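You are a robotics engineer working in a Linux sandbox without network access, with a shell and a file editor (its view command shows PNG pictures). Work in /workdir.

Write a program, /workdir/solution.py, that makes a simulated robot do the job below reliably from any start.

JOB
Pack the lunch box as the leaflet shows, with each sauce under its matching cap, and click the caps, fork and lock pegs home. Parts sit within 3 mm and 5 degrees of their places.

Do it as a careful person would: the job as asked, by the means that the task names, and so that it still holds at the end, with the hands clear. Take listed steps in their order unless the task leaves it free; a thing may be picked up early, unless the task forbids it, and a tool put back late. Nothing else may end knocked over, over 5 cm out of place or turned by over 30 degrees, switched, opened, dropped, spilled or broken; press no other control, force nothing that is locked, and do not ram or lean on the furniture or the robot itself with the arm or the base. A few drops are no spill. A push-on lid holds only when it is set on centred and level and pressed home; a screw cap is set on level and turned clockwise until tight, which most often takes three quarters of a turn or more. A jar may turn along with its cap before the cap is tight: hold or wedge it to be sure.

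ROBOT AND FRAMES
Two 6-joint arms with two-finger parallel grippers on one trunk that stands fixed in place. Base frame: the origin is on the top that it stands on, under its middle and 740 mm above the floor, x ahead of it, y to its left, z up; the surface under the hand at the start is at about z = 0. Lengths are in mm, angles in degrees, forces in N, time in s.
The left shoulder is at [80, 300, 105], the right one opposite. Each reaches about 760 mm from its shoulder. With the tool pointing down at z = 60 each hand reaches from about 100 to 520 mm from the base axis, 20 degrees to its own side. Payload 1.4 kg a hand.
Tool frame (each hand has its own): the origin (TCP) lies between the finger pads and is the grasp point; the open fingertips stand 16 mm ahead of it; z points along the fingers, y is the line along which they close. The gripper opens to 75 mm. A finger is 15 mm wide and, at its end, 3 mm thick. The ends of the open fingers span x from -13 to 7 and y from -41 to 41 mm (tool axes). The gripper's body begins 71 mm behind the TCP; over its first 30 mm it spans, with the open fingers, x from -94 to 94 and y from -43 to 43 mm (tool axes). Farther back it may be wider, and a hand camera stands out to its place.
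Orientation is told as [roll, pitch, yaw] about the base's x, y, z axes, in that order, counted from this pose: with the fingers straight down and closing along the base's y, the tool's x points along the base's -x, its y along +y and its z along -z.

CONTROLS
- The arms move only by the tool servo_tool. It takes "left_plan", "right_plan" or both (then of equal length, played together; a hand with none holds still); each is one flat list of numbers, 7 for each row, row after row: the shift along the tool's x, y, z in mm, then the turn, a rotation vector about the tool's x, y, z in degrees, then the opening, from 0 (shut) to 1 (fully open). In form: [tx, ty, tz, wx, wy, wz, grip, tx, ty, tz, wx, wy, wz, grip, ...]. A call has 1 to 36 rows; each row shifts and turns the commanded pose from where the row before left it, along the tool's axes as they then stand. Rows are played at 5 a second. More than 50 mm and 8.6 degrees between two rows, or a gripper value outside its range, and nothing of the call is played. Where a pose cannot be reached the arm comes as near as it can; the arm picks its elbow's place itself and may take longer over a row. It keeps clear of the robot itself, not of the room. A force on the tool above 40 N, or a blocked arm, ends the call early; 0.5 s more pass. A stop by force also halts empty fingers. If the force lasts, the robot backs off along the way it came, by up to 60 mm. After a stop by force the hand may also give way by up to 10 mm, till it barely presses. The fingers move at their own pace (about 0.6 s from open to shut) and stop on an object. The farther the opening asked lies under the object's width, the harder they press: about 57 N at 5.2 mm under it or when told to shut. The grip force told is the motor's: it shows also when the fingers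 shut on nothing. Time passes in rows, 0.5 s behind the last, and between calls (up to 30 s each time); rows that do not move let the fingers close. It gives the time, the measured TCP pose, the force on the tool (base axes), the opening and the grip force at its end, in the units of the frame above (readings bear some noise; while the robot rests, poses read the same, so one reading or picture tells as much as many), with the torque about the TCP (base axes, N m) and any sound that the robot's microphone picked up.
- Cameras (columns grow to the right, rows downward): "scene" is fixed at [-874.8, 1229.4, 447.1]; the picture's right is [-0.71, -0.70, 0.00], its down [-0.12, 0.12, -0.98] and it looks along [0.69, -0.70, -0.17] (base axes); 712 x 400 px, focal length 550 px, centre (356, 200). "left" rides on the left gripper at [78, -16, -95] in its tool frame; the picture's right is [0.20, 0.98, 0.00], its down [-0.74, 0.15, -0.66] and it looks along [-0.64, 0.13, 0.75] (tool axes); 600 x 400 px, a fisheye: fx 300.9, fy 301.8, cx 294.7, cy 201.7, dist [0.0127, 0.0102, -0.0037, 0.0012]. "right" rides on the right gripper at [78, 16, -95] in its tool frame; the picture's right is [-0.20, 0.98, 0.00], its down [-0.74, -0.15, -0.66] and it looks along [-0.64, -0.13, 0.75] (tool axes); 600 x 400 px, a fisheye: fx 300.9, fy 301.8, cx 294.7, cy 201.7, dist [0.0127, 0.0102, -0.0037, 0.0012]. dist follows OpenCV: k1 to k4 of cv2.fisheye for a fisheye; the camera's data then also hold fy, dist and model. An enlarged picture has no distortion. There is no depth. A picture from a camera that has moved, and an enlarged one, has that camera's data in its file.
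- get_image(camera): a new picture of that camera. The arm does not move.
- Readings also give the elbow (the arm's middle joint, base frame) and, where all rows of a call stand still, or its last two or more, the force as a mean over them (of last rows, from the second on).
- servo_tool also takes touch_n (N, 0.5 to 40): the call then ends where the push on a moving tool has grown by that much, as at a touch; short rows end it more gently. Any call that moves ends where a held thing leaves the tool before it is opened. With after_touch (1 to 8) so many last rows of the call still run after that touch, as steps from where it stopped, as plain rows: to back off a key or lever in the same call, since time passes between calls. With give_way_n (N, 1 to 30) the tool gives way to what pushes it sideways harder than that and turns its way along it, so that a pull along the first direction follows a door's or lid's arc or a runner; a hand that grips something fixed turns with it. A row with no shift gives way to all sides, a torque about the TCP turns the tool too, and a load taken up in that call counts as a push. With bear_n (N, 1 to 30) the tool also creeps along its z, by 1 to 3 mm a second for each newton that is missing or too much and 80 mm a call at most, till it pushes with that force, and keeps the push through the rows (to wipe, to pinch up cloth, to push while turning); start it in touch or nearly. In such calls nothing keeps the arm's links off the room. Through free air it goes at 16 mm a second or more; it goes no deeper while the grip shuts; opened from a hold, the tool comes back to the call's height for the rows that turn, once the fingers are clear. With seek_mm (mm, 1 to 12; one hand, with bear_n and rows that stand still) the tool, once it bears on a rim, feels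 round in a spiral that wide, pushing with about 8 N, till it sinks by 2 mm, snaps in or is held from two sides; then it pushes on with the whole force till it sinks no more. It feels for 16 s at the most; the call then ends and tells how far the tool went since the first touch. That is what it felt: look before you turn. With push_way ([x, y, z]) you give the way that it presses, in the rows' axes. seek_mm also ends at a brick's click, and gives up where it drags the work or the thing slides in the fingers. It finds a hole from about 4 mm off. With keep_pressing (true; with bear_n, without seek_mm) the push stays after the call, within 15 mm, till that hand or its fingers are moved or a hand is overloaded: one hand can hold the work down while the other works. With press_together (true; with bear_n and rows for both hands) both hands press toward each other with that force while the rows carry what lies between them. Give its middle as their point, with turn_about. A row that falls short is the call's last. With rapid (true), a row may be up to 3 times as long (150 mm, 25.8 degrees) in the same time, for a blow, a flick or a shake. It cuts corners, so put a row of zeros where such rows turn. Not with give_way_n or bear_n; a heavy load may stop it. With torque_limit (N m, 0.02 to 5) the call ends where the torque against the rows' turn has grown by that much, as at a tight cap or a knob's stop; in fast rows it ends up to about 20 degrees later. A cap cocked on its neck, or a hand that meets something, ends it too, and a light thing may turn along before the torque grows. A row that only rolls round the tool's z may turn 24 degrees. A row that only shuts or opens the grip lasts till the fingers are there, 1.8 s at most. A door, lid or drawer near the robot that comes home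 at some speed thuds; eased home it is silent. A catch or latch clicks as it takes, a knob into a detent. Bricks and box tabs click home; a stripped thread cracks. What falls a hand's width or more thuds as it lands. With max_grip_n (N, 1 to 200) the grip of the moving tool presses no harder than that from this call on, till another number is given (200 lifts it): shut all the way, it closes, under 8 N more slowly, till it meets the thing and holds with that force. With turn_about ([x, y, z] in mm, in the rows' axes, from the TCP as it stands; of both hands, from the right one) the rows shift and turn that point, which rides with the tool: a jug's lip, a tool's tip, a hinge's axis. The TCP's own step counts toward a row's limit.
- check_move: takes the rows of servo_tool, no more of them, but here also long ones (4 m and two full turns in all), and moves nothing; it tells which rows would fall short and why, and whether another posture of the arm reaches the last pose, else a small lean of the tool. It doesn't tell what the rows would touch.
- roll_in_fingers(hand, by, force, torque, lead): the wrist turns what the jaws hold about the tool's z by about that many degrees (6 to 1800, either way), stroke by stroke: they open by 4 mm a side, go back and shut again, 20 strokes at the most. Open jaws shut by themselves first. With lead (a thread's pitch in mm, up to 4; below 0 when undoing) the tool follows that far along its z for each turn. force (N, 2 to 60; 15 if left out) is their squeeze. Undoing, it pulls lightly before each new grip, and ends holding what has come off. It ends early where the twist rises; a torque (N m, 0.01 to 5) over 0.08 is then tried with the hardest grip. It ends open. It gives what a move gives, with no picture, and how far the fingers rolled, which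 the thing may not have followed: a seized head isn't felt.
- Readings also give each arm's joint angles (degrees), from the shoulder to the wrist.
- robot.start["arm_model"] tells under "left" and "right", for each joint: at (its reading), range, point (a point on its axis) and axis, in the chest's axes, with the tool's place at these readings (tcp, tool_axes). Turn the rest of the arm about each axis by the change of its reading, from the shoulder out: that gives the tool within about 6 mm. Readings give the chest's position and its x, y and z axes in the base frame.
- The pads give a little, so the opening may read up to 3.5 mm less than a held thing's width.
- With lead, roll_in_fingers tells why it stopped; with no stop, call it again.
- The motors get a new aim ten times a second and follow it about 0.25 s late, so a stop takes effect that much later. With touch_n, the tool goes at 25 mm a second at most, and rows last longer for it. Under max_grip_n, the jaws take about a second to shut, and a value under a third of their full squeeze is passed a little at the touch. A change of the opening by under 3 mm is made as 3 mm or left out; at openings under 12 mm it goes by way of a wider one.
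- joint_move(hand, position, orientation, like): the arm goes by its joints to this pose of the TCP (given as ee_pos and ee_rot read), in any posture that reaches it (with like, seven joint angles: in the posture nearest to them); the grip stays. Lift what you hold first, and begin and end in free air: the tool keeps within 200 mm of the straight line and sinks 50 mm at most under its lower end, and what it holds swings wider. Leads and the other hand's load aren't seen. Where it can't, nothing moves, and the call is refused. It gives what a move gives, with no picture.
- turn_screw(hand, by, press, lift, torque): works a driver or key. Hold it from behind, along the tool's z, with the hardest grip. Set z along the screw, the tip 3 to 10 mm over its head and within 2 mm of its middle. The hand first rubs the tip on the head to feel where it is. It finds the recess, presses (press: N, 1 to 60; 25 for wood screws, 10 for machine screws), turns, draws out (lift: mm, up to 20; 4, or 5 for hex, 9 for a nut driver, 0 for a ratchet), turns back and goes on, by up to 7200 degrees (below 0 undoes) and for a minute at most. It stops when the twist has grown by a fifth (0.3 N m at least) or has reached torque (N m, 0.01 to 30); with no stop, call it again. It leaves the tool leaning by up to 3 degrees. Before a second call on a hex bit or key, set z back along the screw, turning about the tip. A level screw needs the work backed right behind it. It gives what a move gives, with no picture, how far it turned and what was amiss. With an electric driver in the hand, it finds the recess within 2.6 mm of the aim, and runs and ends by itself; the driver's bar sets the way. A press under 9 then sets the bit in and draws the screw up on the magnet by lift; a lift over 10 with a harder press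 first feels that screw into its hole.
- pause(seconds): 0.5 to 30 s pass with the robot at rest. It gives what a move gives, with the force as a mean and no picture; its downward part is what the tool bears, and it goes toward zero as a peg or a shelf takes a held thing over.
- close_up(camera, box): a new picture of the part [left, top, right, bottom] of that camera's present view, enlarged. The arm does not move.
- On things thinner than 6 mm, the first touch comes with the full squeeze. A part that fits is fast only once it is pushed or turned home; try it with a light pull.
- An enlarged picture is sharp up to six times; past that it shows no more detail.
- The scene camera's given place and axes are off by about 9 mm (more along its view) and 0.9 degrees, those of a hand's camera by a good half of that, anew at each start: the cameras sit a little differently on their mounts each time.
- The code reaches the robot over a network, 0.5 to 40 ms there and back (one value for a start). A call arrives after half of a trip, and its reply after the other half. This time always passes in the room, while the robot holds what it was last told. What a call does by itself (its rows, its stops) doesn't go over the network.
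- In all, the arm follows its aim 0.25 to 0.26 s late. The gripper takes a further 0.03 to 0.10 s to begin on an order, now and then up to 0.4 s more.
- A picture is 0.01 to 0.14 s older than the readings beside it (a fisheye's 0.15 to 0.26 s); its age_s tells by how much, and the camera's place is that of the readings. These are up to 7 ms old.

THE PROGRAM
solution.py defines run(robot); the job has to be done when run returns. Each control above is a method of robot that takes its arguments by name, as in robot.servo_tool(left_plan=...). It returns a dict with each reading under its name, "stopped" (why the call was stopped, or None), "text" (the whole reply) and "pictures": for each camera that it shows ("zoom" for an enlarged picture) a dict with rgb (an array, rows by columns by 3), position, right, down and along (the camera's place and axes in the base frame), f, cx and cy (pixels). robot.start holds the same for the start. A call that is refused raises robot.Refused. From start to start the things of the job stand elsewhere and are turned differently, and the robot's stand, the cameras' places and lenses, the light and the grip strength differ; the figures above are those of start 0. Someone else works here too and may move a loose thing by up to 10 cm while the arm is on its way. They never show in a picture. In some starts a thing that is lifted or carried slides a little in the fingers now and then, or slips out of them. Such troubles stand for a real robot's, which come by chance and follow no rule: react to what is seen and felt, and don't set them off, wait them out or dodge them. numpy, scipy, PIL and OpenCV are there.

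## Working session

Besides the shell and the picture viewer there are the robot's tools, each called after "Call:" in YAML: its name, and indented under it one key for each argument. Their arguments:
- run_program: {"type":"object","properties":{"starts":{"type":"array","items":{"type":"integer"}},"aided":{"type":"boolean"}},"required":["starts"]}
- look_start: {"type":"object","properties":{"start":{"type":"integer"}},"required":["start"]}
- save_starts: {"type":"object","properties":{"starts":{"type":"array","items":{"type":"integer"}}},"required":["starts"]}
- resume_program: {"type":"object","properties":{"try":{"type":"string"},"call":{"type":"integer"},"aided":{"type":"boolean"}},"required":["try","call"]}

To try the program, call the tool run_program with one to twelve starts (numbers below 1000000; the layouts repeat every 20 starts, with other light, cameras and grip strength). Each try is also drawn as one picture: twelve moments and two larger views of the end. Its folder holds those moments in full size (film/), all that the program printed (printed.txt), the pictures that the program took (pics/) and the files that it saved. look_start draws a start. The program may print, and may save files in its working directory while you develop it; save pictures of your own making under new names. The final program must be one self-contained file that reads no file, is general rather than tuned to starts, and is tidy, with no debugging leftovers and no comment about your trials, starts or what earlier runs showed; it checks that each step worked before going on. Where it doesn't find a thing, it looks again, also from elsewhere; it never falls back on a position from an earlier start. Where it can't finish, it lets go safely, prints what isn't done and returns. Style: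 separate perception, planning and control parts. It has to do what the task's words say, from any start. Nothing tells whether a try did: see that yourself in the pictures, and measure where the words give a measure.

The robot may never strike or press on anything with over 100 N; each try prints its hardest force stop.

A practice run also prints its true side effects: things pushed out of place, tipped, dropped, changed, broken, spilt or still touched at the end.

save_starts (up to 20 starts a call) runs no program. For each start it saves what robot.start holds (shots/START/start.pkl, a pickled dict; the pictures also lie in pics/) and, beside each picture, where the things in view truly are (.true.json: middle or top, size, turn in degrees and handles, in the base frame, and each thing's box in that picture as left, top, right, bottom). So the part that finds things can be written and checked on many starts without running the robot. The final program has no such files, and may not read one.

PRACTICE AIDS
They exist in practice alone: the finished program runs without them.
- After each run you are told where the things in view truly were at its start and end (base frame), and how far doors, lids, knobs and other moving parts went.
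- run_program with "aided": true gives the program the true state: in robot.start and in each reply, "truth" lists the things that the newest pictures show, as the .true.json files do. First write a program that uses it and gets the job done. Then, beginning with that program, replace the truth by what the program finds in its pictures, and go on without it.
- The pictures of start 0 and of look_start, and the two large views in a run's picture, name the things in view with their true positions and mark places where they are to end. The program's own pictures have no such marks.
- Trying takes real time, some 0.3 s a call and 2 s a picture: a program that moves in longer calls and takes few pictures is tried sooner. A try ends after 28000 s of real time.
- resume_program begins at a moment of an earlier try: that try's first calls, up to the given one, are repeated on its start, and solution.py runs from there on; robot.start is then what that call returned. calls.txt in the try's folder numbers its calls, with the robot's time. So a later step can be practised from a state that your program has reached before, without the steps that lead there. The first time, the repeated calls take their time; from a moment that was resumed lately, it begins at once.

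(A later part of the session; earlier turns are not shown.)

```bash
cd /workdir && python3 dev/sc.py 056 && cat build.sh && wc -l src/*.py solution.py
```

```text
056_start52 ice(0,-1,0|0,0) wrap(1,0,0|0,0) long(1,0,0|0,0) short(0,0,0|0,0) ketchup(0,0,0|0,0) mustard(0,0,0|0,0) mayo(-1,-2,0|0,0) lid(-1,0,0|0,0) redC(0,0,0|0,0) yellowC(0,0,0|0,0) whiteC(-1,-2,1|0,0) fork(-1,0,0|0,0) shaker(0,0,0|0,0) peg+(0,0,0|0,0) peg-(-1,-1,0|0,1)
056_start64 ice(0,0,0|0,0) wrap(-2,0,0|0,0) long(-1,0,0|0,0) short(-1,1,0|0,0) ketchup(-1,-1,0|0,0) mustard(-1,0,0|0,0) mayo(0,0,0|0,0) shaker(1,1,0|0,0) lid(-1,-1,0|0,0) redC(-1,-1,0|0,0) yellowC(-1,-1,0|0,0) whiteC(1,1,1|0,0) fork(0,0,0|0,0) peg-(0,0,0|0,1) peg+(-1,0,0|0,0)
056_start65 ice(0,-1,0|0,0) wrap(-2,0,0|0,0) long(0,0,0|0,0) short(0,0,0|0,0) ketchup(-1,0,0|0,0) mustard(0,1,0|0,0) mayo(0,0,0|0,0) shaker(0,1,0|0,0) lid(0,0,0|0,0) redC(0,0,1|0,0) yellowC(0,1,0|0,0) whiteC(0,0,0|0,0) fork(0,0,0|0,0) peg+(1,1,0|0,0) peg-(0,0,0|0,1)
056_start66 ice(0,-1,0|0,0) wrap(1,0,0|0,0) long(1,0,0|0,0) short(0,0,0|0,0) ketchup(-1,0,0|0,0) mustard(0,0,0|0,0) mayo(0,-1,0|0,0) shaker(-1,0,0|0,0) lid(1,-1,0|0,0) redC(0,1,0|0,0) yellowC(0,0,0|0,0) whiteC(0,-1,1|0,0) fork(1,0,0|0,0) peg+(0,0,0|0,0) peg-(-1,0,0|0,0)
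056_start67 ice(0,0,0|0,0) wrap(0,1,0|0,0) long(-1,0,0|0,0) short(0,0,0|0,0) ketchup(-1,0,0|0,0) mustard(0,0,0|0,0) mayo(0,0,0|0,0) shaker(-1,0,0|0,0) lid(-1,1,0|0,0) redC(-1,1,1|0,0) yellowC(0,0,0|0,0) whiteC(0,0,0|0,0) fork(-1,1,0|0,0) peg+(0,0,0|0,0) peg-(0,0,0|0,2)
056_start68 ice(1,-1,0|-1,0) wrap(1,0,0|-1,0) long(0,0,0|0,0) short(0,-2,0|-1,0) ketchup(0,0,0|0,0) mustard(0,0,0|0,0) mayo(0,0,0|0,0) shaker(0,-1,0|0,0) lid(1,0,0|0,0) redC(0,0,0|0,0) yellowC(0,0,0|0,0) whiteC(0,0,0|0,0) fork(1,0,0|-1,0) peg+(1,0,0|0,0) peg-(-1,-1,0|0,0)
056_start69 !!ice(-1,-1,0|0,180) wrap(1,0,0|0,0) long(0,1,0|0,0) short(1,1,0|0,0) ketchup(0,0,0|0,0) mustard(0,0,0|0,0) mayo(1,0,0|0,0) shaker(0,0,0|0,0) lid(1,1,0|0,0) redC(0,0,0|0,0) yellowC(0,0,0|0,0) whiteC(1,0,0|0,0) fork(1,0,0|0,0) peg+(0,0,0|0,0) peg-(1,0,0|0,1)
056_start70 ice(0,0,0|0,0) wrap(1,0,0|0,0) long(1,0,0|0,0) short(0,1,0|0,0) ketchup(0,0,0|0,0) mustard(0,0,0|0,0) mayo(0,0,0|0,0) shaker(0,0,0|0,0) lid(-1,1,0|0,0) redC(0,0,0|0,0) yellowC(1,0,1|0,0) whiteC(0,0,0|0,0) fork(-1,0,0|0,0) peg+(-1,0,0|0,0) peg-(0,0,0|0,0)
056_start71 ice(1,-1,0|0,0) wrap(0,0,0|0,0) long(-1,0,0|0,0) short(0,0,0|0,0) ketchup(-1,0,0|0,0) mustard(0,-1,0|0,0) mayo(-1,0,0|0,0) shaker(0,-1,0|0,0) lid(-1,0,0|0,0) redC(-1,0,0|0,0) yellowC(0,-1,0|0,0) whiteC(-1,0,0|0,0) fork(-1,0,0|0,0) peg+(0,-1,0|0,0) peg-(-1,0,0|0,1)
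056_start79 ice(-1,-1,0|0,0) wrap(-2,-1,0|0,0) long(-1,0,0|0,0) short(-1,0,0|0,0) ketchup(0,0,0|0,0) mustard(0,0,0|0,0) mayo(0,0,0|0,0) shaker(-1,0,0|0,0) lid(0,0,0|0,0) redC(-1,0,1|0,0) yellowC(0,0,1|0,0) whiteC(0,0,1|0,0) fork(0,0,0|0,0) peg+(0,0,0|0,1) peg-(0,0,0|0,1)
056_start80 ice(1,-1,0|0,0) wrap(1,-1,0|0,0) long(0,0,0|0,0) short(0,0,0|0,0) ketchup(0,-1,0|0,0) mustard(0,0,0|0,0) mayo(-1,-1,0|0,0) shaker(0,0,0|0,0) lid(0,0,0|0,0) redC(0,-1,0|0,0) yellowC(0,0,0|0,0) whiteC(-1,0,1|0,0) fork(0,1,0|0,0) peg+(0,-1,0|0,1) peg-(0,0,0|0,0)
056_start81 ice(-1,0,0|0,0) wrap(-2,0,0|0,0) long(0,0,0|0,0) short(0,1,0|1,0) ketchup(0,-1,0|0,0) mustard(0,0,0|0,0) mayo(1,-1,0|0,0) shaker(1,0,0|0,0) lid(0,0,0|0,0) redC(0,-1,0|0,0) yellowC(0,0,0|0,0) whiteC(1,-1,0|0,0) fork(0,0,0|0,0) peg+(-2,0,1|0,0) peg-(0,0,0|0,1)
#!/bin/bash
# build.sh [final] | build.sh [settings file] [post file]
cd /workdir
cat src/[a-z]_*.py > solution.py
if [ "$1" != final ]; then [ -n "$1" ] && cat "$1" >> solution.py; cat dev/record.py >> solution.py; [ -n "$2" ] && cat "$2" >> solution.py; fi
python3 -m py_compile solution.py && wc -l solution.py
   213 src/a_geometry.py
   275 src/b_models.py
   384 src/c_vision.py
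   349 src/d_estimate.py
   511 src/e_plan.py
   173 src/f_control.py
   511 src/g_job.py
  2535 solution.py
  4951 total
```

```bash
cd /workdir && ls runs/056_start69 && cat runs/056_start69/printed.txt | head -40 && head -80 runs/056_start69/trace.txt | cut -c1-220
```

```text
calls.txt
ck100.pkl
ck121.pkl
ck174.pkl
ck211.pkl
ck227.pkl
ck282.pkl
ck330.pkl
ck375.pkl
ck407.pkl
ck440.pkl
ck46.pkl
ck499.pkl
ck551.pkl
ck617.pkl
ck669.pkl
ck700.pkl
ck756.pkl
ck796.pkl
film
film.png
log.pkl
pics
printed.txt
solution.py
trace.txt
missing [] box [365.0 40.9] -6@46
@97 Trying again: stopped in row 35 (left hand): the held thing left the tool; the commanded pose is now the measured one
found ice pack@106 [353 81 8] 1 true [348 77 8] 180
@118 Trying again: the ice pack is not in the fingers
found ice pack@128 [418 15 8] 0
@224 Trying again: the long divider is not in the fingers
found long divider@233 [303 363 31] 2 true [299 360 31] 2
The lunch box is packed.
missing [] box [365.0 40.9] -6@46
[0@46] drag right -> [249.4 21.4] 122
drag left -> [209.0 -1.1] 134
ice pack@95 left 0.96/331 yaw -88 lean -0 roll -0 w 29.6 F 25.7
TROUBLE@97 stopped in row 35 (left hand): the held thing left the tool; the commanded pose is now the measured one
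[0@100]   locate@102 1 m 255 n 1 [353 80 8] 0
  locate@106 3 m 591 n 3 [353 81 8] 1
found ice pack@106 [353 81 8] 1 true [348 77 8] 180
TROUBLE@118 the ice pack is not in the fingers
[0@121]   locate@123 1 m 237 n 1 [418 15 8] 0
  locate@128 3 m 772 n 3 [418 15 8] 0
found ice pack@128 [418 15 8] 0
ice pack@141 left 0.83/257 yaw -56 lean 12 roll 0 w 29.6 F 26.2
  see@145 0.64/168 0.97/455 0.97/455 chg [-1.4 0.3 1.5 -0.4 -0.0 0.1] off [0.8 -3.5 72.8 -1.1 -0.8 -0.2]
  see@159 0.76/169 0.97/228 0.97/228 chg [-0.4 -0.1 -0.1 -0.3 0.0 -0.0] off [-0.3 0.6 10.7 0.0 -0.2 0.1]
  down@165 [-0.5 0.1 0.4 0.1 0.3 -0.0] F [-0.8, 0.7, 1.5] 
  set@174 ice pack True 0.62/128 [0.9 2.1 0.7] 
[1@174] wrap@185 left 0.78/329 yaw 92 lean 6 roll -0 w 29.8 F 5.3
  see@189 0.71/191 0.98/479 0.98/479 chg [-1.5 0.1 1.8 -0.2 0.2 -0.1] off [-1.4 -3.9 60.9 -0.3 0.4 0.5]
  see@201 0.77/230 1.00/269 1.00/269 chg [0.7 0.2 -0.3 -0.1 -0.4 -0.0] off [0.4 -0.1 6.8 -0.0 0.0 -0.0]
  down@206 [-0.2 0.4 1.1 0.1 -0.1 -0.0] F [0.2, -1.9, 3.2] 
  set@211 wrap True 0.92/375 [0.6 0.2 0.2] 
[2@211] long divider@223 left 0.85/365 yaw 91 lean 12 roll 0 w 11.2 F 29.9
TROUBLE@224 the long divider is not in the fingers
[2@227]   locate@229 1 m 417 n 1 [303 363 31] 2
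  locate@233 3 m 1223 n 3 [303 363 31] 2
found long divider@233 [303 363 31] 2 true [299 360 31] 2
long divider@246 left 0.94/353 yaw 91 lean 12 roll 3 w 11.2 F 30.4
  see@250 0.96/156 0.99/511 0.99/511 chg [-0.9 0.7 0.6 1.3 0.5 0.2] off [0.5 -0.1 77.0 -1.3 -0.1 0.3]
  see@255 0.92/149 0.99/498 0.99/498 chg [-0.8 -0.1 0.7 0.1 0.2 0.0] off [0.0 -1.2 66.5 -0.0 0.0 0.0]
  see@261 0.91/150 0.99/495 0.99/495 chg [-0.7 -0.1 0.7 0.1 0.3 0.0] off [-0.8 0.1 66.7 0.1 0.2 0.0]
  see@264 0.92/151 0.99/503 0.99/503 chg [-0.4 -0.1 0.6 0.1 0.2 0.0] off [0.1 -0.1 66.8 0.1 0.1 -0.1]
  down@277 [0.1 -0.2 1.5 0.0 0.1 0.0] F [0.7, -0.2, 3.9] 
  set@282 long divider True 0.93/371 [1.2 0.5 0.4] 
[3@282] short divider@293 left 0.81/202 yaw -89 lean 18 roll 0 w 11.2 F 26.1
  see@296 0.92/91 0.94/508 0.94/508 chg [0.2 -0.7 0.7 -0.6 0.6 -0.3] off [-0.4 1.3 78.8 0.8 0.5 -0.1]
  see@302 0.82/78 0.90/487 0.90/487 chg [0.1 0.0 0.1 -0.0 -0.2 0.0] off [1.3 -0.5 65.7 -0.1 -0.3 -0.1]
  see@306 0.94/85 0.88/467 0.88/467 chg [1.3 0.2 1.3 -0.1 -1.5 0.2] off [-0.1 -1.4 66.8 -1.3 0.1 0.3]
  see@312 0.96/87 0.92/471 0.92/471 chg [-0.3 0.0 -0.3 0.1 0.3 -0.0] off [0.2 1.0 66.0 0.1 -0.1 -0.2]
  down@325 [-0.2 0.8 2.0 0.2 0.0 0.0] F [0.1, -0.7, 6.2] 
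  set@330 short divider True 0.90/76 [1.0 0.3 1.1] 
[4@330] ketchup pot@338 left 0.94/116 yaw 45 lean 18 roll 0 w 35.1 F 15.0
  see@342 0.96/103 0.97/354 0.97/354 chg [-0.6 -0.3 1.4 0.0 0.3 0.0] off [0.4 -1.3 79.1 -0.0 0.2 -0.1]
  see@352 1.00/111 0.99/342 0.99/342 chg [-0.1 -0.2 0.2 -0.0 -0.0 0.1] off [-0.4 0.9 14.8 0.1 0.2 -0.0]
  see@358 1.00/111 0.99/335 0.99/335 chg [-0.1 -0.3 0.2 -0.0 -0.0 0.1] off [-0.9 -0.6 14.1 -0.0 0.0 -0.0]
  see@364 1.00/110 0.98/325 0.98/325 chg [-0.0 -0.2 0.2 -0.0 -0.0 0.1] off [-0.5 -0.3 14.0 -0.0 0.0 0.0]
  down@370 [0.3 -0.6 -0.0 0.2 0.1 0.1] F [0.6, -0.1, 1.5] 
  set@375 ketchup pot True 0.96/123 [1.2 -0.4 0.6] 
[5@375] mustard pot@384 left 0.91/109 yaw -45 lean 18 roll 0 w 35.1 F 14.7
  see@388 0.93/99 0.97/392 0.97/392 chg [0.7 -0.0 1.1 0.2 -0.7 0.2] off [1.6 -0.8 76.3 -0.8 -0.1 -0.2]
  see@398 0.98/105 0.99/357 0.99/357 chg [-0.8 -0.1 0.2 -0.0 0.6 0.1] off [-0.6 -0.1 14.3 0.1 0.1 0.1]
  down@402 [0.3 -0.2 1.0 -0.2 0.1 -0.0] F [0.3, 1.2, 4.0] 
  set@407 mustard pot True 0.89/108 [1.2 -0.3 0.2] 
[6@407] mayo pot@417 left 0.65/101 yaw -15 lean 18 roll -0 w 35.0 F 15.2
  see@421 0.74/97 0.98/393 0.98/393 chg [1.2 0.6 1.0 0.9 -0.9 -0.1] off [1.0 1.7 78.3 -1.3 0.6 -0.4]
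  see@432 0.76/90 0.98/317 0.98/317 chg [0.1 -0.3 -0.0 -0.1 0.2 -0.1] off [-0.3 -0.3 13.1 -0.1 -0.1 0.1]
  down@435 [-0.0 -0.1 0.0 -0.1 -0.2 -0.0] F [0.1, 0.3, 5.0] 
  set@440 mayo pot True 0.82/97 [0.4 -0.6 0.5] 
[7@440] red cap@451 right 0.90/117 yaw -15 lean 1 roll -0 w 40.1 F 15.0
  see@455 0.81/86 0.98/342 0.99/52 chg [1.1 -0.5 1.2 -0.4 -0.9 0.1] off [2.0 -1.2 45.2 -0.4 1.3 -0.4]
  see@463 0.92/75 0.96/209 0.00/0 chg [0.2 0.2 -0.1 -0.0 -0.2 -0.0] off [-0.3 0.8 11.9 -0.1 0.0 -0.1]
  see@466 0.90/80 0.95/217 0.00/0 chg [0.1 0.2 -0.0 0.0 -0.1 0.1] off [-0.1 -0.9 12.3 -0.1 -0.1 -0.0]
  see@472 0.90/75 0.95/215 0.00/0 chg [0.1 0.1 -0.1 -0.1 -0.1 0.0] off [0.8 -0.7 12.5 -0.1 -0.2 -0.0]
  down@480 [0.4 0.6 -0.3 0.2 0.1 -0.2] F [0.4, 0.3, 4.0] 
  set@485 red cap True 0.93/88 [0.6 -0.5 0.8] 
  press@495 8 z 67.0 F [0.2, 0.0, 8.5] 
  press@496 14 z 65.4 F [-0.7, -0.6, 15.1] snap
  set@499 red cap True 0.95/82 [0.5 -2.1 1.4] CLICK
[8@499] yellow cap@512 right 0.94/123 yaw -105 lean 1 roll 1 w 39.9 F 15.4
  see@515 0.95/101 0.94/412 0.84/61 chg [-0.2 0.1 -1.5 -0.8 0.6 0.0] off [-0.4 -2.1 39.5 -1.0 -0.6 -0.2]
  see@524 0.92/98 0.95/327 0.76/9 chg [0.0 -0.2 -0.2 -0.0 -0.1 0.1] off [0.6 1.3 14.9 0.2 -0.3 -0.3]
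  see@528 0.97/103 0.98/331 0.91/11 chg [0.1 -0.2 -0.2 -0.3 -0.1 0.0] off [-0.5 0.1 12.5 0.3 0.2 -0.1]
  down@534 [0.3 0.4 0.7 0.1 -0.2 -0.3] F [0.1, -0.3, 2.3] 
  set@539 yellow cap True 0.89/106 [0.4 -0.2 0.5] 
  press@547 8 z 66.8 F [-0.1, 0.7, 8.1] 
  press@548 14 z 65.4 F [-0.2, 0.2, 15.3] snap
  set@551 yellow cap True 0.88/109 [0.4 -1.5 1.3] CLICK
[9@551] white cap@563 right 1.00/120 yaw -30 lean 0 roll -0 w 40.5 F 10.4
  see@567 0.94/104 0.96/388 0.67/63 chg [0.1 0.1 0.7 0.3 -0.1 -0.1] off [1.6 -4.1 43.0 0.6 -0.0 0.3]
  see@574 0.95/98 0.98/356 0.78/4 chg [-0.0 -0.1 -0.2 -0.5 -0.5 0.0] off [-1.3 -1.0 11.7 0.1 0.0 0.1]
```

```bash
cd /workdir && cat src/g_job.py
```

```text
# ======================================================================================
# The job: looking for things
# ======================================================================================

NUDGED = (0.7, 0.7, 0, 0, 0, 0.4)  # doubt that the box gains when something is put into it
PUSHED = (6, 6, 0.3, 0.3, 0.3, 4)  # doubt about a resting thing that is not quite where it was
GRIPPED = (0.8, 0.4, 1, 0.5, 1.2, 0.5)  # doubt about a part in the fingers, in the tool's axes
PICKED_UP = (1.5, 0.4, 2.5, 1, 5, 1)  # the same after a fall
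CARRIED = (0.3, 0.1, 0.3, 0.2, 0.5, 0.2)
SLID = (2, 0.3, 7, 0.3, 4, 0.3)
SEATED = (1, 1, 1, 1, 1, 1)  # doubt about a part that was let go in its seat
TAMPED = (1, 1, 3, 2, 2, 1)
UNSEATED = (4, 4, 4, 5, 5, 4)
PROBES = [(0, 0), (0, 0), (-1.4, 0), (1.4, 0), (0, 1), (0, -1)]  # where to aim, in the tool's axes, after each miss


class Scout:
    """Moves the hands' cameras about until things are found. One arm at a time is at work."""

    def __init__(self, robot):
        self.world = World(robot.start)
        self.arms = {name: Arm(robot, self.world, name) for name in SIDES}
        self.arm, self.box, self.just_found = self.arms["left"], self.world.add(BOX), None

    def use(self, name):
        """Gives the middle of the table to one arm; the other goes to its own side."""
        if self.arm.name != name:
            self.arm.park()
        self.arm = self.arms[name]

    def calibrate(self, arm):
        arm.park()
        for opening in (FULL_OPENING, 42, 14):
            arm.grip(opening, rest=3)
            self.world.see_fingers(arm.hand, arm.picture())

    def survey_box(self, colours):
        """Looks at the box from several sides, which also shows the arm's errors. Gives the rings' colours."""
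        sightings = 0
        for count, (x, y) in enumerate([(310, 0), (300, 70), (300, -70), (380, 0), (230, 0), (310, 0), (310, 0)]):
            target = self.box.pose[:3, 3] + (0, 0, 40) if self.box.found else (x, y, 40)
            view = self.arm.view_of(target, 250, count)
            if self.observe(view, self.box, target, 220):
                sightings += 1
                colours = colours or self.world.read_marks(self.arm.hand, view, self.box)
            if sightings >= 3 and colours:
                break
        return colours

    def survey(self, parts):
        """Looks over the arm's side of the table until its tray and the parts have each been seen twice."""
        tray, hand, confirmed = self.world.add(TRAY), self.arm.hand, set()
        for thing in [tray] + parts:
            thing.local = flat_pose(320, 300 * hand.side, 0)
        for count, (x, y) in enumerate([(-45, 0), (10, -30), (-30, -90), (-50, 40), (-70, -50), (40, 40), (0, 110)]):
            middle = tray.pose[:3, 3]
            view = self.arm.view_of(middle + (x, y * hand.side, 20), 260, int(count > 1))
            for thing in [tray] + parts:
                if thing.found:
                    seen = self.world.see(hand, view, thing)
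                    confirmed.update([thing] * bool(seen.good()))
                    thing.found = thing in confirmed or seen.in_view < 2 * thing.shape.radius
                if not thing.found and tray.found and count < 4:
                    self.world.search(hand, view, thing, tray.pose[:3, 3], 200, lowest=1)
                elif not thing.found:
                    self.world.search(hand, view, thing, middle, 260)
            if tray.found and confirmed.issuperset(parts):
                break
        for part in [part for part in parts if part not in confirmed]:
            part.lose()
            with suppress(Stuck):  # it is looked for again when its turn comes
                self.find(part, widest_gap(self.world, tray))
        self.world.holders += [(part.kind.holder, part.pose) for part in parts if part.found and part.kind.holder]

    def observe(self, view, thing, middle=None, radius=135):
        """Updates a resting thing from a picture, searching for it if it has been moved."""
        if thing.found and self.world.see(self.arm.hand, view, thing, (PUSHED, pose(thing.middle))).good():
            return True
        middle = thing.middle if middle is None else middle
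        return not thing.handled and self.world.search(self.arm.hand, view, thing, middle, radius)

    def pinpoint(self, thing, fit):
        """Checks where a thing seems to lie in a first shot by two more from close by, and takes that for its pose."""
        shots = list(fit.shots)
        for count, distance in enumerate((210, 170)):
            view = self.arm.view_of(fit.middle, distance, count + 1)
            if self.observe(view, thing, fit.middle, 45):
                return True
            shots.insert(0, self.world.shot(self.arm.hand, view, thing))
        fit = self.world.locate(thing, shots, fit.middle, 25)
        if fit and len(fit.sightings) > 1 and fit.merit > 0:
            self.world.adopt(self.arm.hand, thing, fit)
            if thing.middle[2] > 8 and outside(self.box.shape, self.box.pose, thing.middle[:2]) == 0:
                thing.attach(self.box)
        return thing.found

    def find(self, thing, place=None):
        """Looks for a lost thing at a likely place, or else where it last was, and then all around."""
        last, ruled_out = np.r_[(thing.middle if place is None else place)[:2], 25], []
        around = [np.array([x, y, 25]) for x in (210, 380) for y in range(-420, 421, 140)]
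        for target in [last, last] + sorted(around, key=lambda place: np.linalg.norm(place - last)):
            if not self.arm.load and target[1] * self.arm.hand.side < -90:
                self.use("left" if target[1] > 0 else "right")
            view = self.arm.view_of(target, 250)
            if not self.observe(view, thing, target, 200) and thing is not self.box:
                self.world.see(self.arm.hand, view, self.box, (PUSHED,))
                fit = self.world.locate(thing, [self.world.shot(self.arm.hand, view, thing)], target, 160, ruled_out)
                ruled_out = [fit] if fit and not self.pinpoint(thing, fit) else []
            if thing.found:
                self.just_found = thing
                return
        raise Stuck(f"the {thing.name} was not found")


# ======================================================================================
# The job: handling things
# ======================================================================================


class Handler(Scout):
    """Takes, puts down, puts in and presses home, by sight."""

    def approach(self, thing, hold, opening):
        """Brings the fingers to just over a hold on a thing, looking on the way."""
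        arm, planned, trusted, self.just_found = self.arm, thing.pose, self.just_found is thing, None
        arm.travel(stand_off(self.world, planned @ hold))
        if not self.observe(arm.picture(), thing) and not trusted:
            thing.lose()
        if thing.found and not apart(planned, thing.pose, 15, 10):
            arm.opening = opening
            arm.glide(above(thing.pose @ hold, 24), 10, 3)
            self.observe(arm.picture(), thing)
        if not thing.found or apart(planned, thing.pose, 15, 10):
            raise Trouble(f"the {thing.name} is not where it was")
        arm.settle(above(thing.pose @ hold, 20), 1.0)
        arm.glide(above(thing.pose @ hold, 5), 8, 1)

    def reach_round(self, thing, hold, opening, shallow=False):
        """Brings the open fingers to a hold; in a shallow one their tips come to rest on the thing."""
        self.approach(thing, hold, opening)
        if shallow:
            self.arm.settle(above(thing.pose @ hold, 4), 0.7, 3)
            self.arm.glide(above(thing.pose @ hold, -2.5), 3, 2, free=False)
        else:
            self.arm.glide(thing.pose @ hold, 4, 1)
            self.arm.settle(thing.pose @ hold, 0.8, 3)

    def drag(self, hold, opening, path):
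        """Pinches the box and slides it along the path."""
        arm, box = self.arm, self.box
        self.reach_round(box, hold, opening)
        arm.grip(0, 40)
        start = box.pose
        hold = inverse(start) @ arm.pose
        try:
            arm.follow(lifted(np.r_[start[None], path] @ hold, 4), 14, 1, free=False)
            arm.glide(path[-1] @ hold, 6, 2, free=False)
            arm.glide(arm.pose, rest=1, free=False)
        finally:
            there = arm.pose @ inverse(hold)
            box.reset(None, flat_pose(*there[:2, 3], 0, yaw_of(there)), (5, 5, 0.2, 0.1, 0.1, 3))
            arm.grip(opening)
        arm.back_off()
        if not self.observe(arm.picture(), box):
            box.lose()
            self.find(box)

    def check_hold(self, step):
        if not (step.part.held and -9 < self.arm.hand.opening - step.grasp.width < 5 and self.arm.holds()):
            step.part.lose()
            raise Trouble(f"the {step.part.name} is not in the fingers")

    def take(self, step):
        """Closes the fingers on the part."""
        part = step.part
        step.grasp, step.spot = plan_pick(self.world, step)
        self.use(step.grasp.hand.name)
        arm, hold = self.arm, step.grasp.holds[0]
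        roll, opening = plan_reach(self.world, part, step.grasp)
        arm.hand.failures.append(part.pose @ hold)
        self.reach_round(part, hold @ roll, opening, step.grasp.shallow)
        miss = six_of(inverse(hold @ PAD) @ inverse(part.pose) @ arm.pose @ PAD)
        if np.linalg.norm(miss[:3]) > 4:
            part.lose()
            raise Trouble(f"the fingers did not get round the {part.name}")
        for opening in (step.width + 2, step.shut, step.shut - 3.5) if step.shut else (0,):
            if opening >= step.shut or not arm.holds():
                with suppress(Trouble):  # a soft thing that yields can pass for one that has left the fingers
                    arm.grip(opening, step.squeeze)
        miss *= (not step.grasp.shallow) * np.array((1, 0, 1, 0, 0, 0)) + (0, 0, 0, 0, 1, 0)
        part.reset(arm.hand.tool, inverse(hold @ PAD @ pose_of(miss) @ inverse(PAD)), np.zeros(6))
        part.loosen(PICKED_UP if part.handled else GRIPPED, arm.pose @ PAD)
        part.handled, step.clicked = True, False
        self.check_hold(step)
        arm.hand.failures.pop()

    def pick(self, step):
        self.take(step)
        self.arm.glide(lifted(self.arm.pose, 25), 8, 0, free=False)
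        self.check_hold(step)

    def put_down(self, step):
        """Sets the held part on its spot and lets go."""
        arm, part = self.arm, step.part
        if any(not apart(failed, step.spot @ inverse(part.local), 15, 15) for failed in arm.hand.failures):
            step.spot = plan_put_down(self.world, part, step.grasp)
        arm.hand.failures.append(step.spot @ inverse(part.local))
        arm.travel(lifted(arm.hand.failures[-1], 30))
        self.check_hold(step)
        self.world.see(arm.hand, arm.picture(), part, (SLID, arm.pose @ PAD))
        goal = step.spot @ inverse(part.local)
        arm.settle(lifted(goal, 10), 1.0, point=part.local)
        arm.glide(lifted(goal, -2 if step.shut else -5), 4, 2, free=False)
        arm.glide(arm.pose, rest=1, free=False)
        arm.grip(step.grasp.width + 12)
        arm.hand.failures.pop()
        part.lose()
        arm.back_off()

    def watch(self, step, repeated=False):
        """Looks at the held part and at what it goes onto."""
        self.check_hold(step)
        arm, part, before = self.arm, step.part, self.box.pose
        view = arm.picture()
        if not repeated:
            part.loosen(CARRIED, arm.pose @ PAD)
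        self.world.see(arm.hand, view, part, (SLID, arm.pose @ PAD), repeated)
        seen = self.world.see(arm.hand, view, self.box, (PUSHED,))
        if step.host is not self.box:
            seen = max(seen, self.world.see(arm.hand, view, step.host), key=Match.good)
        if not seen.good() and seen.in_view > 80 and not self.observe(view, self.box):
            self.box.lose()
        if not self.box.found or apart(before, self.box.pose, 8, 5):
            raise Trouble("the box is not where it was")

    def lower(self, step, rise):
        try:
            self.arm.sink(step.tool(rise), step.guide + 1 - rise)
        except Trouble:  # a soft thing that touches down can pass for one that has left the fingers
            if not (step.shut and self.arm.holds() and step.offset()[2] < step.proud):
                raise

    def align(self, step, rise):
        """Brings the held part to so far above its goal, by sight."""
        self.lower(step, rise)
        for _ in range(3):
            self.arm.send([], 2)
            self.watch(step, repeated=True)
            if np.linalg.norm(step.offset()[:2]) < 0.8 and np.abs(step.offset()[3:5]).max() < 1.2:
                return
            self.arm.settle(step.tool(rise), 0.6, 4, step.part.local)

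    def touch_down(self, step, rise):
        """Lowers the held part the last of its way. One that nothing guides is raised again if it lands aside."""
        arm, height = self.arm, step.guide + 1.5
        way = max(BOTH, key=lambda way: reach_margin(arm.hand, step.tool(height, pitch=5 * way)))
        for height, shift, pitch in step.entry:
            arm.glide(step.tool(height, (way * shift, 0), way * pitch), 4, 1, free=False)
        for _ in range(4):
            arm.settle(step.tool(height), 0.5, 4, step.part.local)
            arm.clicks = 0
            self.lower(step, rise - 2)
            if step.guided or np.linalg.norm(step.offset()[:2]) < 1.1:
                break
        for shift in step.jiggle:
            arm.glide(step.tool(rise - 2, shift), 3, 1, free=False)
            self.box.loosen(NUDGED)

    def push_home(self, step, point):
        """Presses harder and harder through a point that the tool carries, until the part clicks."""
        arm, lowest = self.arm, self.arm.pose[2, 3] - step.proud - 5
        for share in (0.5, 0.9, 1.3, 1.6, 1.9):
            if not arm.clicks and arm.pose[2, 3] > lowest:
                arm.press(np.array([0, 0, -share * step.push]), point)

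    def let_go(self, step):
        """Leaves the held part in its seat; one that can be pushed home in the fingers is pushed first."""
        arm, part = self.arm, step.part
        if step.pushed_in_fingers:
            self.push_home(step, part.local)
        arm.glide(arm.pose, rest=1, free=False)
        arm.grip(step.grasp.width + 6)
        step.presume_seated(SEATED)
        self.box.loosen(NUDGED)
        arm.back_off()
        step.clicked = bool(step.push and arm.clicks)

    def place(self, step):
        arm, part = self.arm, step.part
        (step.goal,), (rise,), (merit,) = rate_places(self.world, step, step.grasp.only(inverse(part.local)))
        if merit < POOREST:
            step.spot = plan_put_down(self.world, part, step.grasp)
            raise Trouble(f"the {part.name} needs another grasp")
        beside = (inverse(step.host.pose) @ step.tool(0))[:2, :2] @ PROBES[step.misses % len(PROBES)]
        step.goal, seat = pose((*beside, 0)) @ step.goal, (step.host.pose @ step.seat)[:3, 3]
        clear = headroom(self.world.obstacles(), seat) - seat[2]
        arm.travel(step.tool(clear))
        self.watch(step)
        arm.settle(step.tool(clear - 6), 1.0, point=part.local)
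        self.align(step, step.guide + 4)
        self.touch_down(step, rise)
        if step.offset()[2] > min(step.proud, rise + 13):
            self.box.loosen(NUDGED)
            self.watch(step)
        if step.offset()[2] > step.proud or np.abs(step.offset()[3:5]).max() > 8:
            step.misses += 1
            raise Trouble(f"the {part.name} does not go in")
        self.let_go(step)

    def reseat(self, step):
        """Takes the part where it lies and lets go of it anew, shifted to its seat if nothing guides it there."""
        self.take(step)
        self.arm.clicks = 0
        if not step.guided:
            step.goal = step.nearest_seat()
            self.touch_down(step, 0)
        self.let_go(step)

    def tamp(self, step):
        """Presses on the part's top with shut fingertips."""
        arm, tips = self.arm, pose((0, 0, 16))
        hold = plan_tamp(self.world, step, arm.hand)
        self.approach(step.part, hold, 0)
        arm.clicks = 0
        arm.glide(step.part.pose @ hold, 4, 1, free=False)
        if step.push:
            self.push_home(step, tips)
        else:
            arm.sink(step.host.pose @ step.nearest_seat() @ hold)
            arm.press(np.array([0, 0, -5.0]), tips)
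        step.presume_seated(TAMPED)
        self.box.loosen(NUDGED)
        arm.back_off()
        step.clicked = bool(step.push and arm.clicks)

    def inspect(self, step):
        """Looks at a part, from other sides too unless it shows in its seat. False if it is not seen near there."""
        arm, part, shown = self.arm, step.part, None
        arm.view_yaws.insert(0, yaw_of(arm.pose @ DOWN))
        for count in range(3):
            view = arm.view_of(part.middle, 190, count) if count else arm.picture()
            self.observe(view, self.box)
            if step.jiggle:  # it misses its seat by too little to be given the benefit of the doubt
                part.loosen(UNSEATED)
            seen = self.world.see(arm.hand, view, part, (UNSEATED,))
            if step.error()[1] < -2.5:  # one picture tells little of depth, but nothing lies under its seat
                step.presume_seated(SEATED)
                seen = self.world.see(arm.hand, view, part)
            if seen.good() and (step.in_seat() or step.push and step.over_seat()):
                return True
            shown = part.local if seen.good() else shown
            step.presume_seated(SEATED)
        if shown is not None:
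            part.reset(step.host, shown, TAMPED)
        return shown is not None

    def is_home(self, step, seen=False):
        """Whether the part sits in its place; if it stands proud or has not clicked, it is pressed first.

        One that stays silent in its seat, however often it is put in anew, is left there.
        """
        for attempt in range(4):
            if not (seen and not attempt or self.inspect(step) or step.clicked):
                step.part.lose()
                return False
            if step.clicked or step.in_seat() and (not step.push or attempt == 3 and step.misses > 2):
                return True
            if not (step.over_seat() or step.off_its_catch()) or step.shut or step.jiggle or attempt == 3:
                step.misses += 1
                return False
            if step.pushed_in_fingers or step.off_its_catch():
                self.reseat(step)
            else:
                self.tamp(step)


# ======================================================================================
# The job: the whole
# ======================================================================================


class Packer(Handler):
    """Finds the things, brings the box within reach of both arms and works through the leaflet."""

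    def __init__(self, robot):
        super().__init__(robot)
        self.steps, self.done, self.berth = [], [], None

    @property
    def todo(self):
        return [step for step in self.steps if step not in self.done]

    def prepare(self):
        colours = None
        for arm in self.arms.values():
            self.calibrate(arm)
        for name in SIDES:
            self.use(name)
            colours = self.survey_box(colours)
        if not colours:
            raise Stuck("the open box with its marked rings was not found")
        self.steps, things = leaflet_steps(colours), {BOX: self.box, CLOSED_BOX: self.box}
        for step in self.steps:
            step.part, step.host = self.world.add(step.kind), things[step.onto]
            things[step.kind] = step.part
        for name in reversed(SIDES):
            self.use(name)
            parts = [step.part for step in self.steps if step.hand == name]
            self.survey(sorted(parts, key=lambda part: -part.shape.radius))

    def bring_box(self, step):
        """Slides the box to where the steps that are left can be done, unless it stands there."""
        if self.berth is not None and not apart(self.berth, self.box.pose, 14, 7) and not lies_flat(step):
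            return
        goal = plan_box_pose(self.world, self.box, self.steps, [step] if lies_flat(step) else self.todo)
        hands = [arm.hand for arm in self.arms.values() if not arm.load]
        for _ in range(7):
            if not apart(goal, self.box.pose, 14, 7):
                break
            plan = plan_drag(self.world, hands, self.box, plan_box_path(self.world, self.box, goal))
            if plan is None:
                break
            self.use(plan[0])
            self.drag(*plan[1:])
        self.berth = None if lies_flat(step) else self.box.pose

    def advance(self, step):
        """Takes the part one move nearer to its place. True once it is home."""
        part = step.part
        for thing in (self.box, part):
            if not thing.found:
                self.find(thing)
        if self.just_found is part and step.over_seat():
            self.use(step.hand)
            part.attach(step.host)
            if self.is_home(step, seen=True) or not part.found:
                return part.found
        if not (part.held and step.grasp.shallow):
            self.bring_box(step)
        if not part.held:
            self.pick(step)
        self.use(step.grasp.hand.name)
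        if step.spot is not None:
            self.put_down(step)
            return False
        self.place(step)
        return self.is_home(step)

    def carry_out(self, step):
        for hand in self.world.hands.values():
            hand.failures.clear()
        for _ in range(20):
            try:
                if self.advance(step):
                    self.done.append(step)
                    return
            except Trouble as trouble:
                self.arm.recover(trouble)
        raise Stuck(f"the {step.part.name} could not be put in its place")

    def close_box(self):
        """From now on the box, its lid and all that is in it are one thing."""
        self.box.kind = CLOSED_BOX
        for step in self.done:
            step.part.found = False

    def review(self):
        """Looks over the uppermost parts once more. Those that are not in their places count as not done."""
        covered = (ICE_PACK, *POTS.values())
        for step in [step for step in self.done if step.part.found and step.kind not in covered]:
            if not self.inspect(step):
                step.part.lose()
                self.done.remove(step)

    def work(self):
        reviews = 0
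        while self.todo:
            step = self.todo[0]
            self.carry_out(step)
            if step.kind is LID:
                self.close_box()
            elif (not self.todo or self.todo[0].kind is LID) and reviews < 5:
                self.review()
                reviews += 1

    def finish(self):
        """Puts down what is still held and takes the hands clear."""
        for step, _ in itertools.product(self.steps, range(4)):
            if step.part.held:
                try:
                    self.use(step.grasp.hand.name)
                    step.spot = plan_put_down(self.world, step.part, step.grasp)
                    self.put_down(step)
                except (Stuck, Trouble) as trouble:
                    self.arm.recover(trouble)
        with suppress(Trouble):
            self.arm.park()


def run(robot):
    packer = Packer(robot)
    try:
        packer.prepare()
        packer.work()
        silent = ", ".join(step.kind.name for step in packer.steps if step.push and not step.clicked)
        print(f"The lunch box is packed, but no click came from: {silent}." if silent else "The lunch box is packed.")
    except (Stuck, Trouble) as reason:
        print(f"Stopped: {reason}. Not done: {', '.join(step.kind.name for step in packer.todo) or 'the whole job'}.")
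    packer.finish()
```

```bash
cd /workdir && ls runs/056_start69/pics | head -60 | tr '\n' ' ' && sed -n 88,130p runs/056_start69/calls.txt | cut -c1-160 && cat dev/v.py && grep -n "ICE_PACK" src/*.py | cut -c1-200
```

```text
000_left.json 000_left.png 000_right.json 000_right.png 000_scene.json 000_scene.png 004_left.json 004_left.png 006_left.json 006_left.png 008_left.json 008_left.png 012_right.json 012_right.png 014_right.json 014_right.png 016_right.json 016_right.png 019_left.json 019_left.png 022_left.json 022_left.png 025_left.json 025_left.png 030_right.json 030_right.png 033_right.json 033_right.png 037_right.json 037_right.png 042_right.json 042_right.png 045_right.json 045_right.png 048_right.json 048_right.png 051_right.json 051_right.png 054_right.json 054_right.png 058_left.json 058_left.png 061_left.json 061_left.png 063_left.json 063_left.png 069_right.json 069_right.png 071_right.json 071_right.png 086_right.json 086_right.png 091_left.json 091_left.png 094_left.json 094_left.png 110_left.json 110_left.png 114_left.json 114_left.png 88 227.1 s servo_tool
89 227.2 s get_image
90 229.4 s servo_tool
91 229.4 s get_image
92 230.5 s servo_tool
93 231.8 s servo_tool
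94 233.0 s servo_tool
95 234.5 s servo_tool
96 236.2 s servo_tool
97 243.6 s servo_tool
98 244.6 s servo_tool
99 245.5 s servo_tool
100 246.8 s servo_tool
101 253.9 s servo_tool
102 254.0 s get_image
103 273.1 s servo_tool
104 273.2 s get_image
105 280.3 s servo_tool
106 280.3 s get_image
107 295.9 s servo_tool
108 297.2 s servo_tool
109 297.2 s get_image
110 299.5 s servo_tool
111 299.5 s get_image
112 300.6 s servo_tool
113 301.9 s servo_tool
114 303.0 s servo_tool
115 304.0 s servo_tool
116 305.0 s servo_tool
117 305.9 s servo_tool
118 308.2 s servo_tool
119 309.2 s servo_tool
120 311.7 s servo_tool
121 313.0 s servo_tool
122 317.6 s servo_tool
123 317.6 s get_image
124 333.5 s servo_tool
125 333.5 s get_image
126 341.3 s servo_tool
127 343.6 s servo_tool
128 343.6 s get_image
129 358.5 s servo_tool
130 360.1 s servo_tool
"""v.py run [list | idx... | name substring]: overlays of logged sightings"""
import os,sys
sys.path.insert(0,'/workdir/dev')
from lib import *
KINDS={k.name:k for k in [TRAY,BOX,CLOSED_BOX,ICE_PACK,WRAP,LONG_DIVIDER,SHORT_DIVIDER,*POTS.values(),*CAPS.values(),SHAKER,LID,FORK,PEG]}
class Run:
    def __init__(s,name):
        s.dir=glob.glob(f'/workdir/runs/{name}*')[0] if '_' not in name else f'/workdir/runs/{name}'
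        s.L,s.N=pickle.load(open(s.dir+'/log.pkl','rb'))
        fs=[f for f in sorted(glob.glob(s.dir+'/pics/*.png'),key=lambda f:int(os.path.basename(f).split('_')[0])) if not os.path.basename(f).startswith('000')]
        ids=[i for i,(n,k,r) in enumerate(s.L) if n in('get_image','close_up')]
        s.files=dict(zip(ids,fs[len(fs)-len(ids):]));s.ok=len(ids)==len(fs)
        s.S={}
        for i,a,k in s.N:
            if a[0]=='sight': s.S.setdefault(i,[]).append((a[1],k))
    def view(s,i,gains=None):
        p=dict(list(s.L[i][2]['pictures'].values())[0]);p['rgb']=np.array(Image.open(s.files[i]).convert('RGB'))
        if gains is None: gains=s.S[i][0][1]['gains'] if i in s.S else (1,1,1)
        return View(p,gains)
    def others(s,k): return [(hand_shape(round(max(o,0)*5)/5),T) for o,T in k['hands']]+[(KINDS[n].shape,T) for n,T in k['others']]
    def draw(s,i,scale=1,only=None):
        v=s.view(i);sets=[];best={}
        for n,k in s.S.get(i,[]):
            if only and only not in n: continue
            if n not in best or k['support']>=best[n]['support'] or k['found']: best[n]=k
        for n,k in best.items():
            c=Contour(v,KINDS[n].shape,k['frame']@pose_of(k['change']),s.others(k))
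            if not len(c.points): continue
            o,wt=c.borders(v,3);ok=((abs(o)<2.5*np.hypot(.3,.12*c.scale)[:,None])&(wt>.15)).any(1)
            sets+=[(c.pixels[~ok],(255,0,255)),(c.pixels[ok],(255,255,0))]
        im=overlay(v,sets,scale);cv2.putText(im,str(i),(5,22),0,.7,(255,0,255),2);return im
if __name__=='__main__':
    R=Run(sys.argv[1]);a=sys.argv[2:]
    if not a:
        print(R.ok)
        for i in R.files: print(i,os.path.basename(R.files[i]),' '.join(f"{n}:{k['support']:.2f}" for n,k in R.S.get(i,[]))[:170])
    else:
        sc=1;cols=3
        for x in list(a):
            if x.startswith('s='): sc=float(x[2:]);a.remove(x)
            if x.startswith('c='): cols=int(x[2:]);a.remove(x)
        sheet([R.draw(int(i),sc) for i in a],min(cols,len(a)))
src/b_models.py:269:TRAY, BOX, LID, ICE_PACK, WRAP = tray_kind(), box_kind(), lid_kind(), ice_pack_kind(), wrap_kind()
src/e_plan.py:99:    steps = [Step(ICE_PACK, "left", (0, 0, 12), 30, 25, BOX, flat_pose(0, 42, 4), 6.5, proud=2.5, tilts=(0, 4, 7),
src/g_job.py:471:        covered = (ICE_PACK, *POTS.values())
```

```bash
cd /workdir && python3 dev/v.py 056_start69 93 106 128 145 c=2 s=1.3 2>&1 | tail -3; grep -n "def ice_pack_kind" -A12 src/b_models.py
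```

```text
    p=dict(list(s.L[i][2]['pictures'].values())[0]);p['rgb']=np.array(Image.open(s.files[i]).convert('RGB'))
           ~~~~~~~~~~~~~~~~~~~~~~~~~~~~~~~~~~~~^^^
IndexError: list index out of range
173:def ice_pack_kind():
174-    lobe = block(29.7, 77.7, -23.5, 23.5, 0, 16, None, 6.4, 1.5).corners
175-    neck = [(x, s * (y - cut), z) for x, y in ((19.9, 14.5), (29.7, 23.5)) for s in BOTH
176-            for cut, z in ((1.5, 0), (0, 1.5), (0, 14.5), (1.5, 16))]
177-    lobes = [Solid(np.r_[lobe[lobe[:, 0] > 60], neck] * (s, 1, 1), "blue") for s in BOTH]
178-    stroke = block(3.5, 11.5, -0.05, 0.05, 15.95, 16, "stroke", flat=True)
179-    stars = [stroke.moved(flat_pose(53.2 * s, 0, 0, yaw)) for s in BOTH for yaw in range(0, 360, 60)]
180-    shape = Shape(lobes + [block(-23, 23, -14.5, 14.5, 0, 16, "blue", 0, 1.5)] + stars, mark=("blue", 12))
181-    return Kind("ice pack", shape, 180, STAYS_FLAT)
182-
183-
184-def wrap_kind():
185-    def shape(width):
```

View /workdir/pics/m.png

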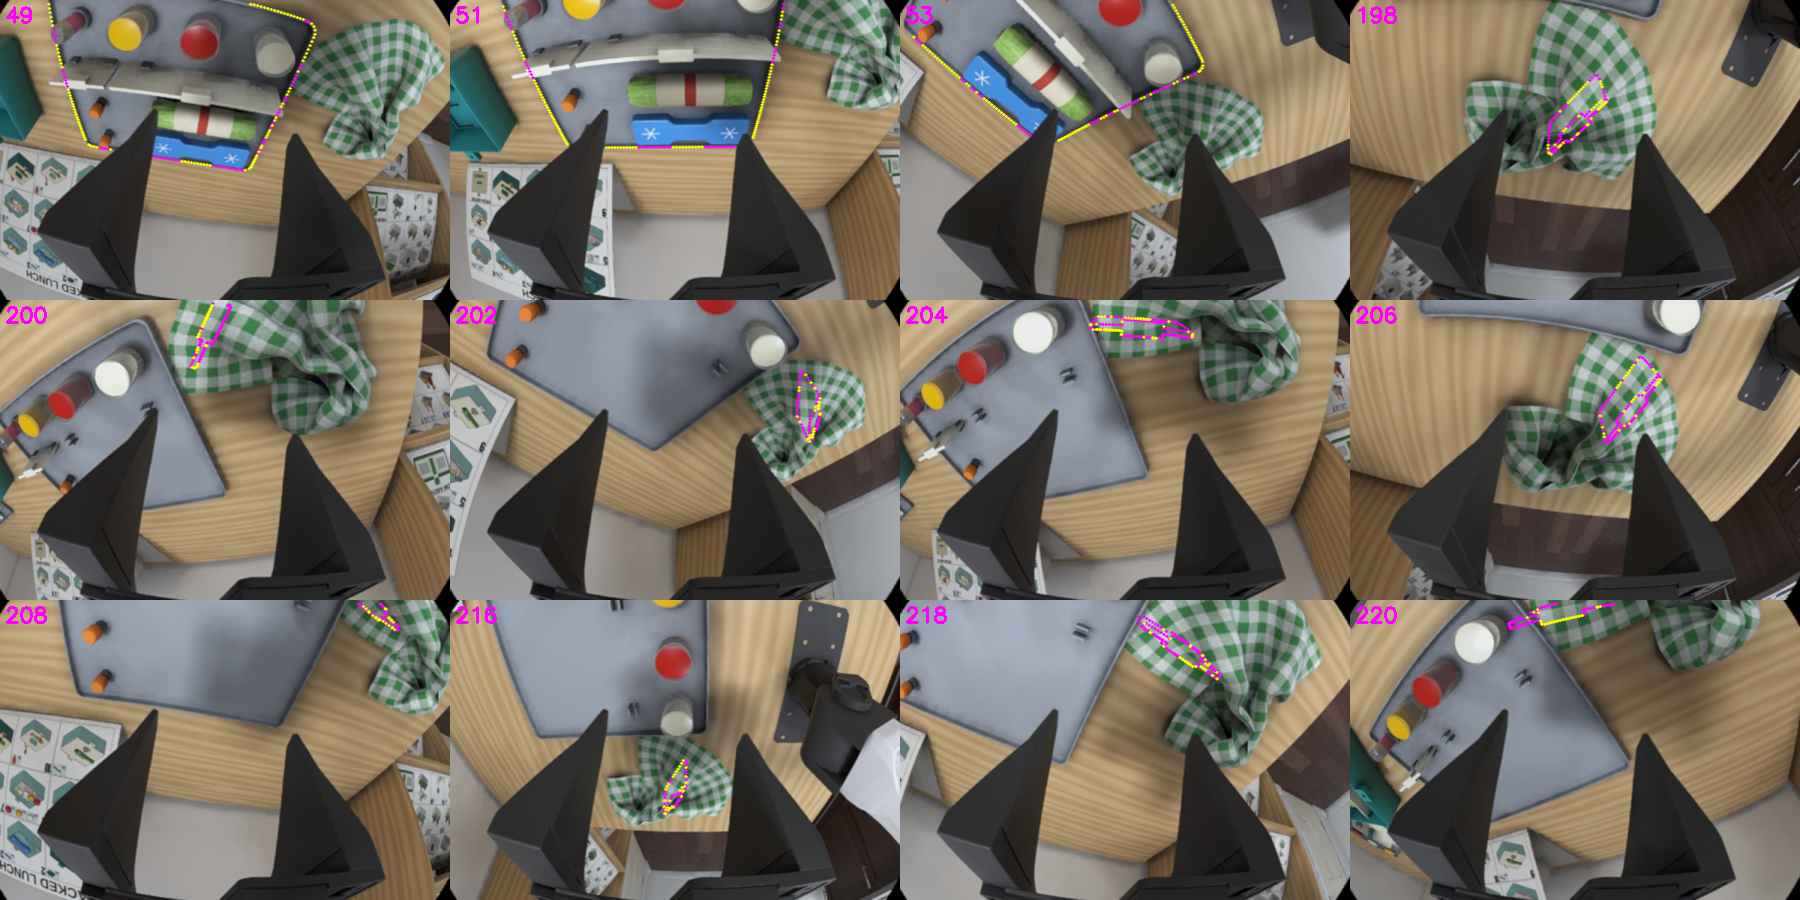

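```bash
cd /workdir && python3 dev/v.py 056_start69 | sed -n 22,45p | cut -c1-140
```

```text
50 069_right.png lunch box:0.94 lunch box:0.94
52 071_right.png lunch box:0.93 lunch box:0.95
65 086_right.png lunch box:0.99 lunch box:0.98
69 091_left.png lunch box:0.90 lunch box:0.92
71 094_left.png lunch box:0.97 lunch box:0.95
86 110_left.png lunch box:0.95 lunch box:0.96
89 114_left.png ice pack:0.95 ice pack:0.95
91 116_left.png ice pack:0.96 ice pack:0.96
102 128_left.png lunch box:0.93 lunch box:0.93
104 131_left.png 
106 133_left.png 
109 137_left.png ice pack:0.00 ice pack:0.00
111 139_left.png ice pack:0.00 ice pack:0.00
123 152_left.png lunch box:0.97 lunch box:0.98
125 155_left.png 
128 158_left.png 
131 162_left.png ice pack:0.85 ice pack:0.85
133 164_left.png ice pack:0.83 ice pack:0.84
145 177_left.png ice pack:0.64 ice pack:0.65 lunch box:0.97 lunch box:0.97
159 191_left.png ice pack:0.76 ice pack:0.76 lunch box:0.97 lunch box:0.97
174 207_left.png lunch box:0.97 lunch box:0.97 ice pack:0.62 ice pack:0.63
177 211_left.png wrap:0.77 wrap:0.82
179 213_left.png wrap:0.78 wrap:0.81
189 223_left.png wrap:0.71 wrap:0.74 lunch box:0.98 lunch box:0.98
```

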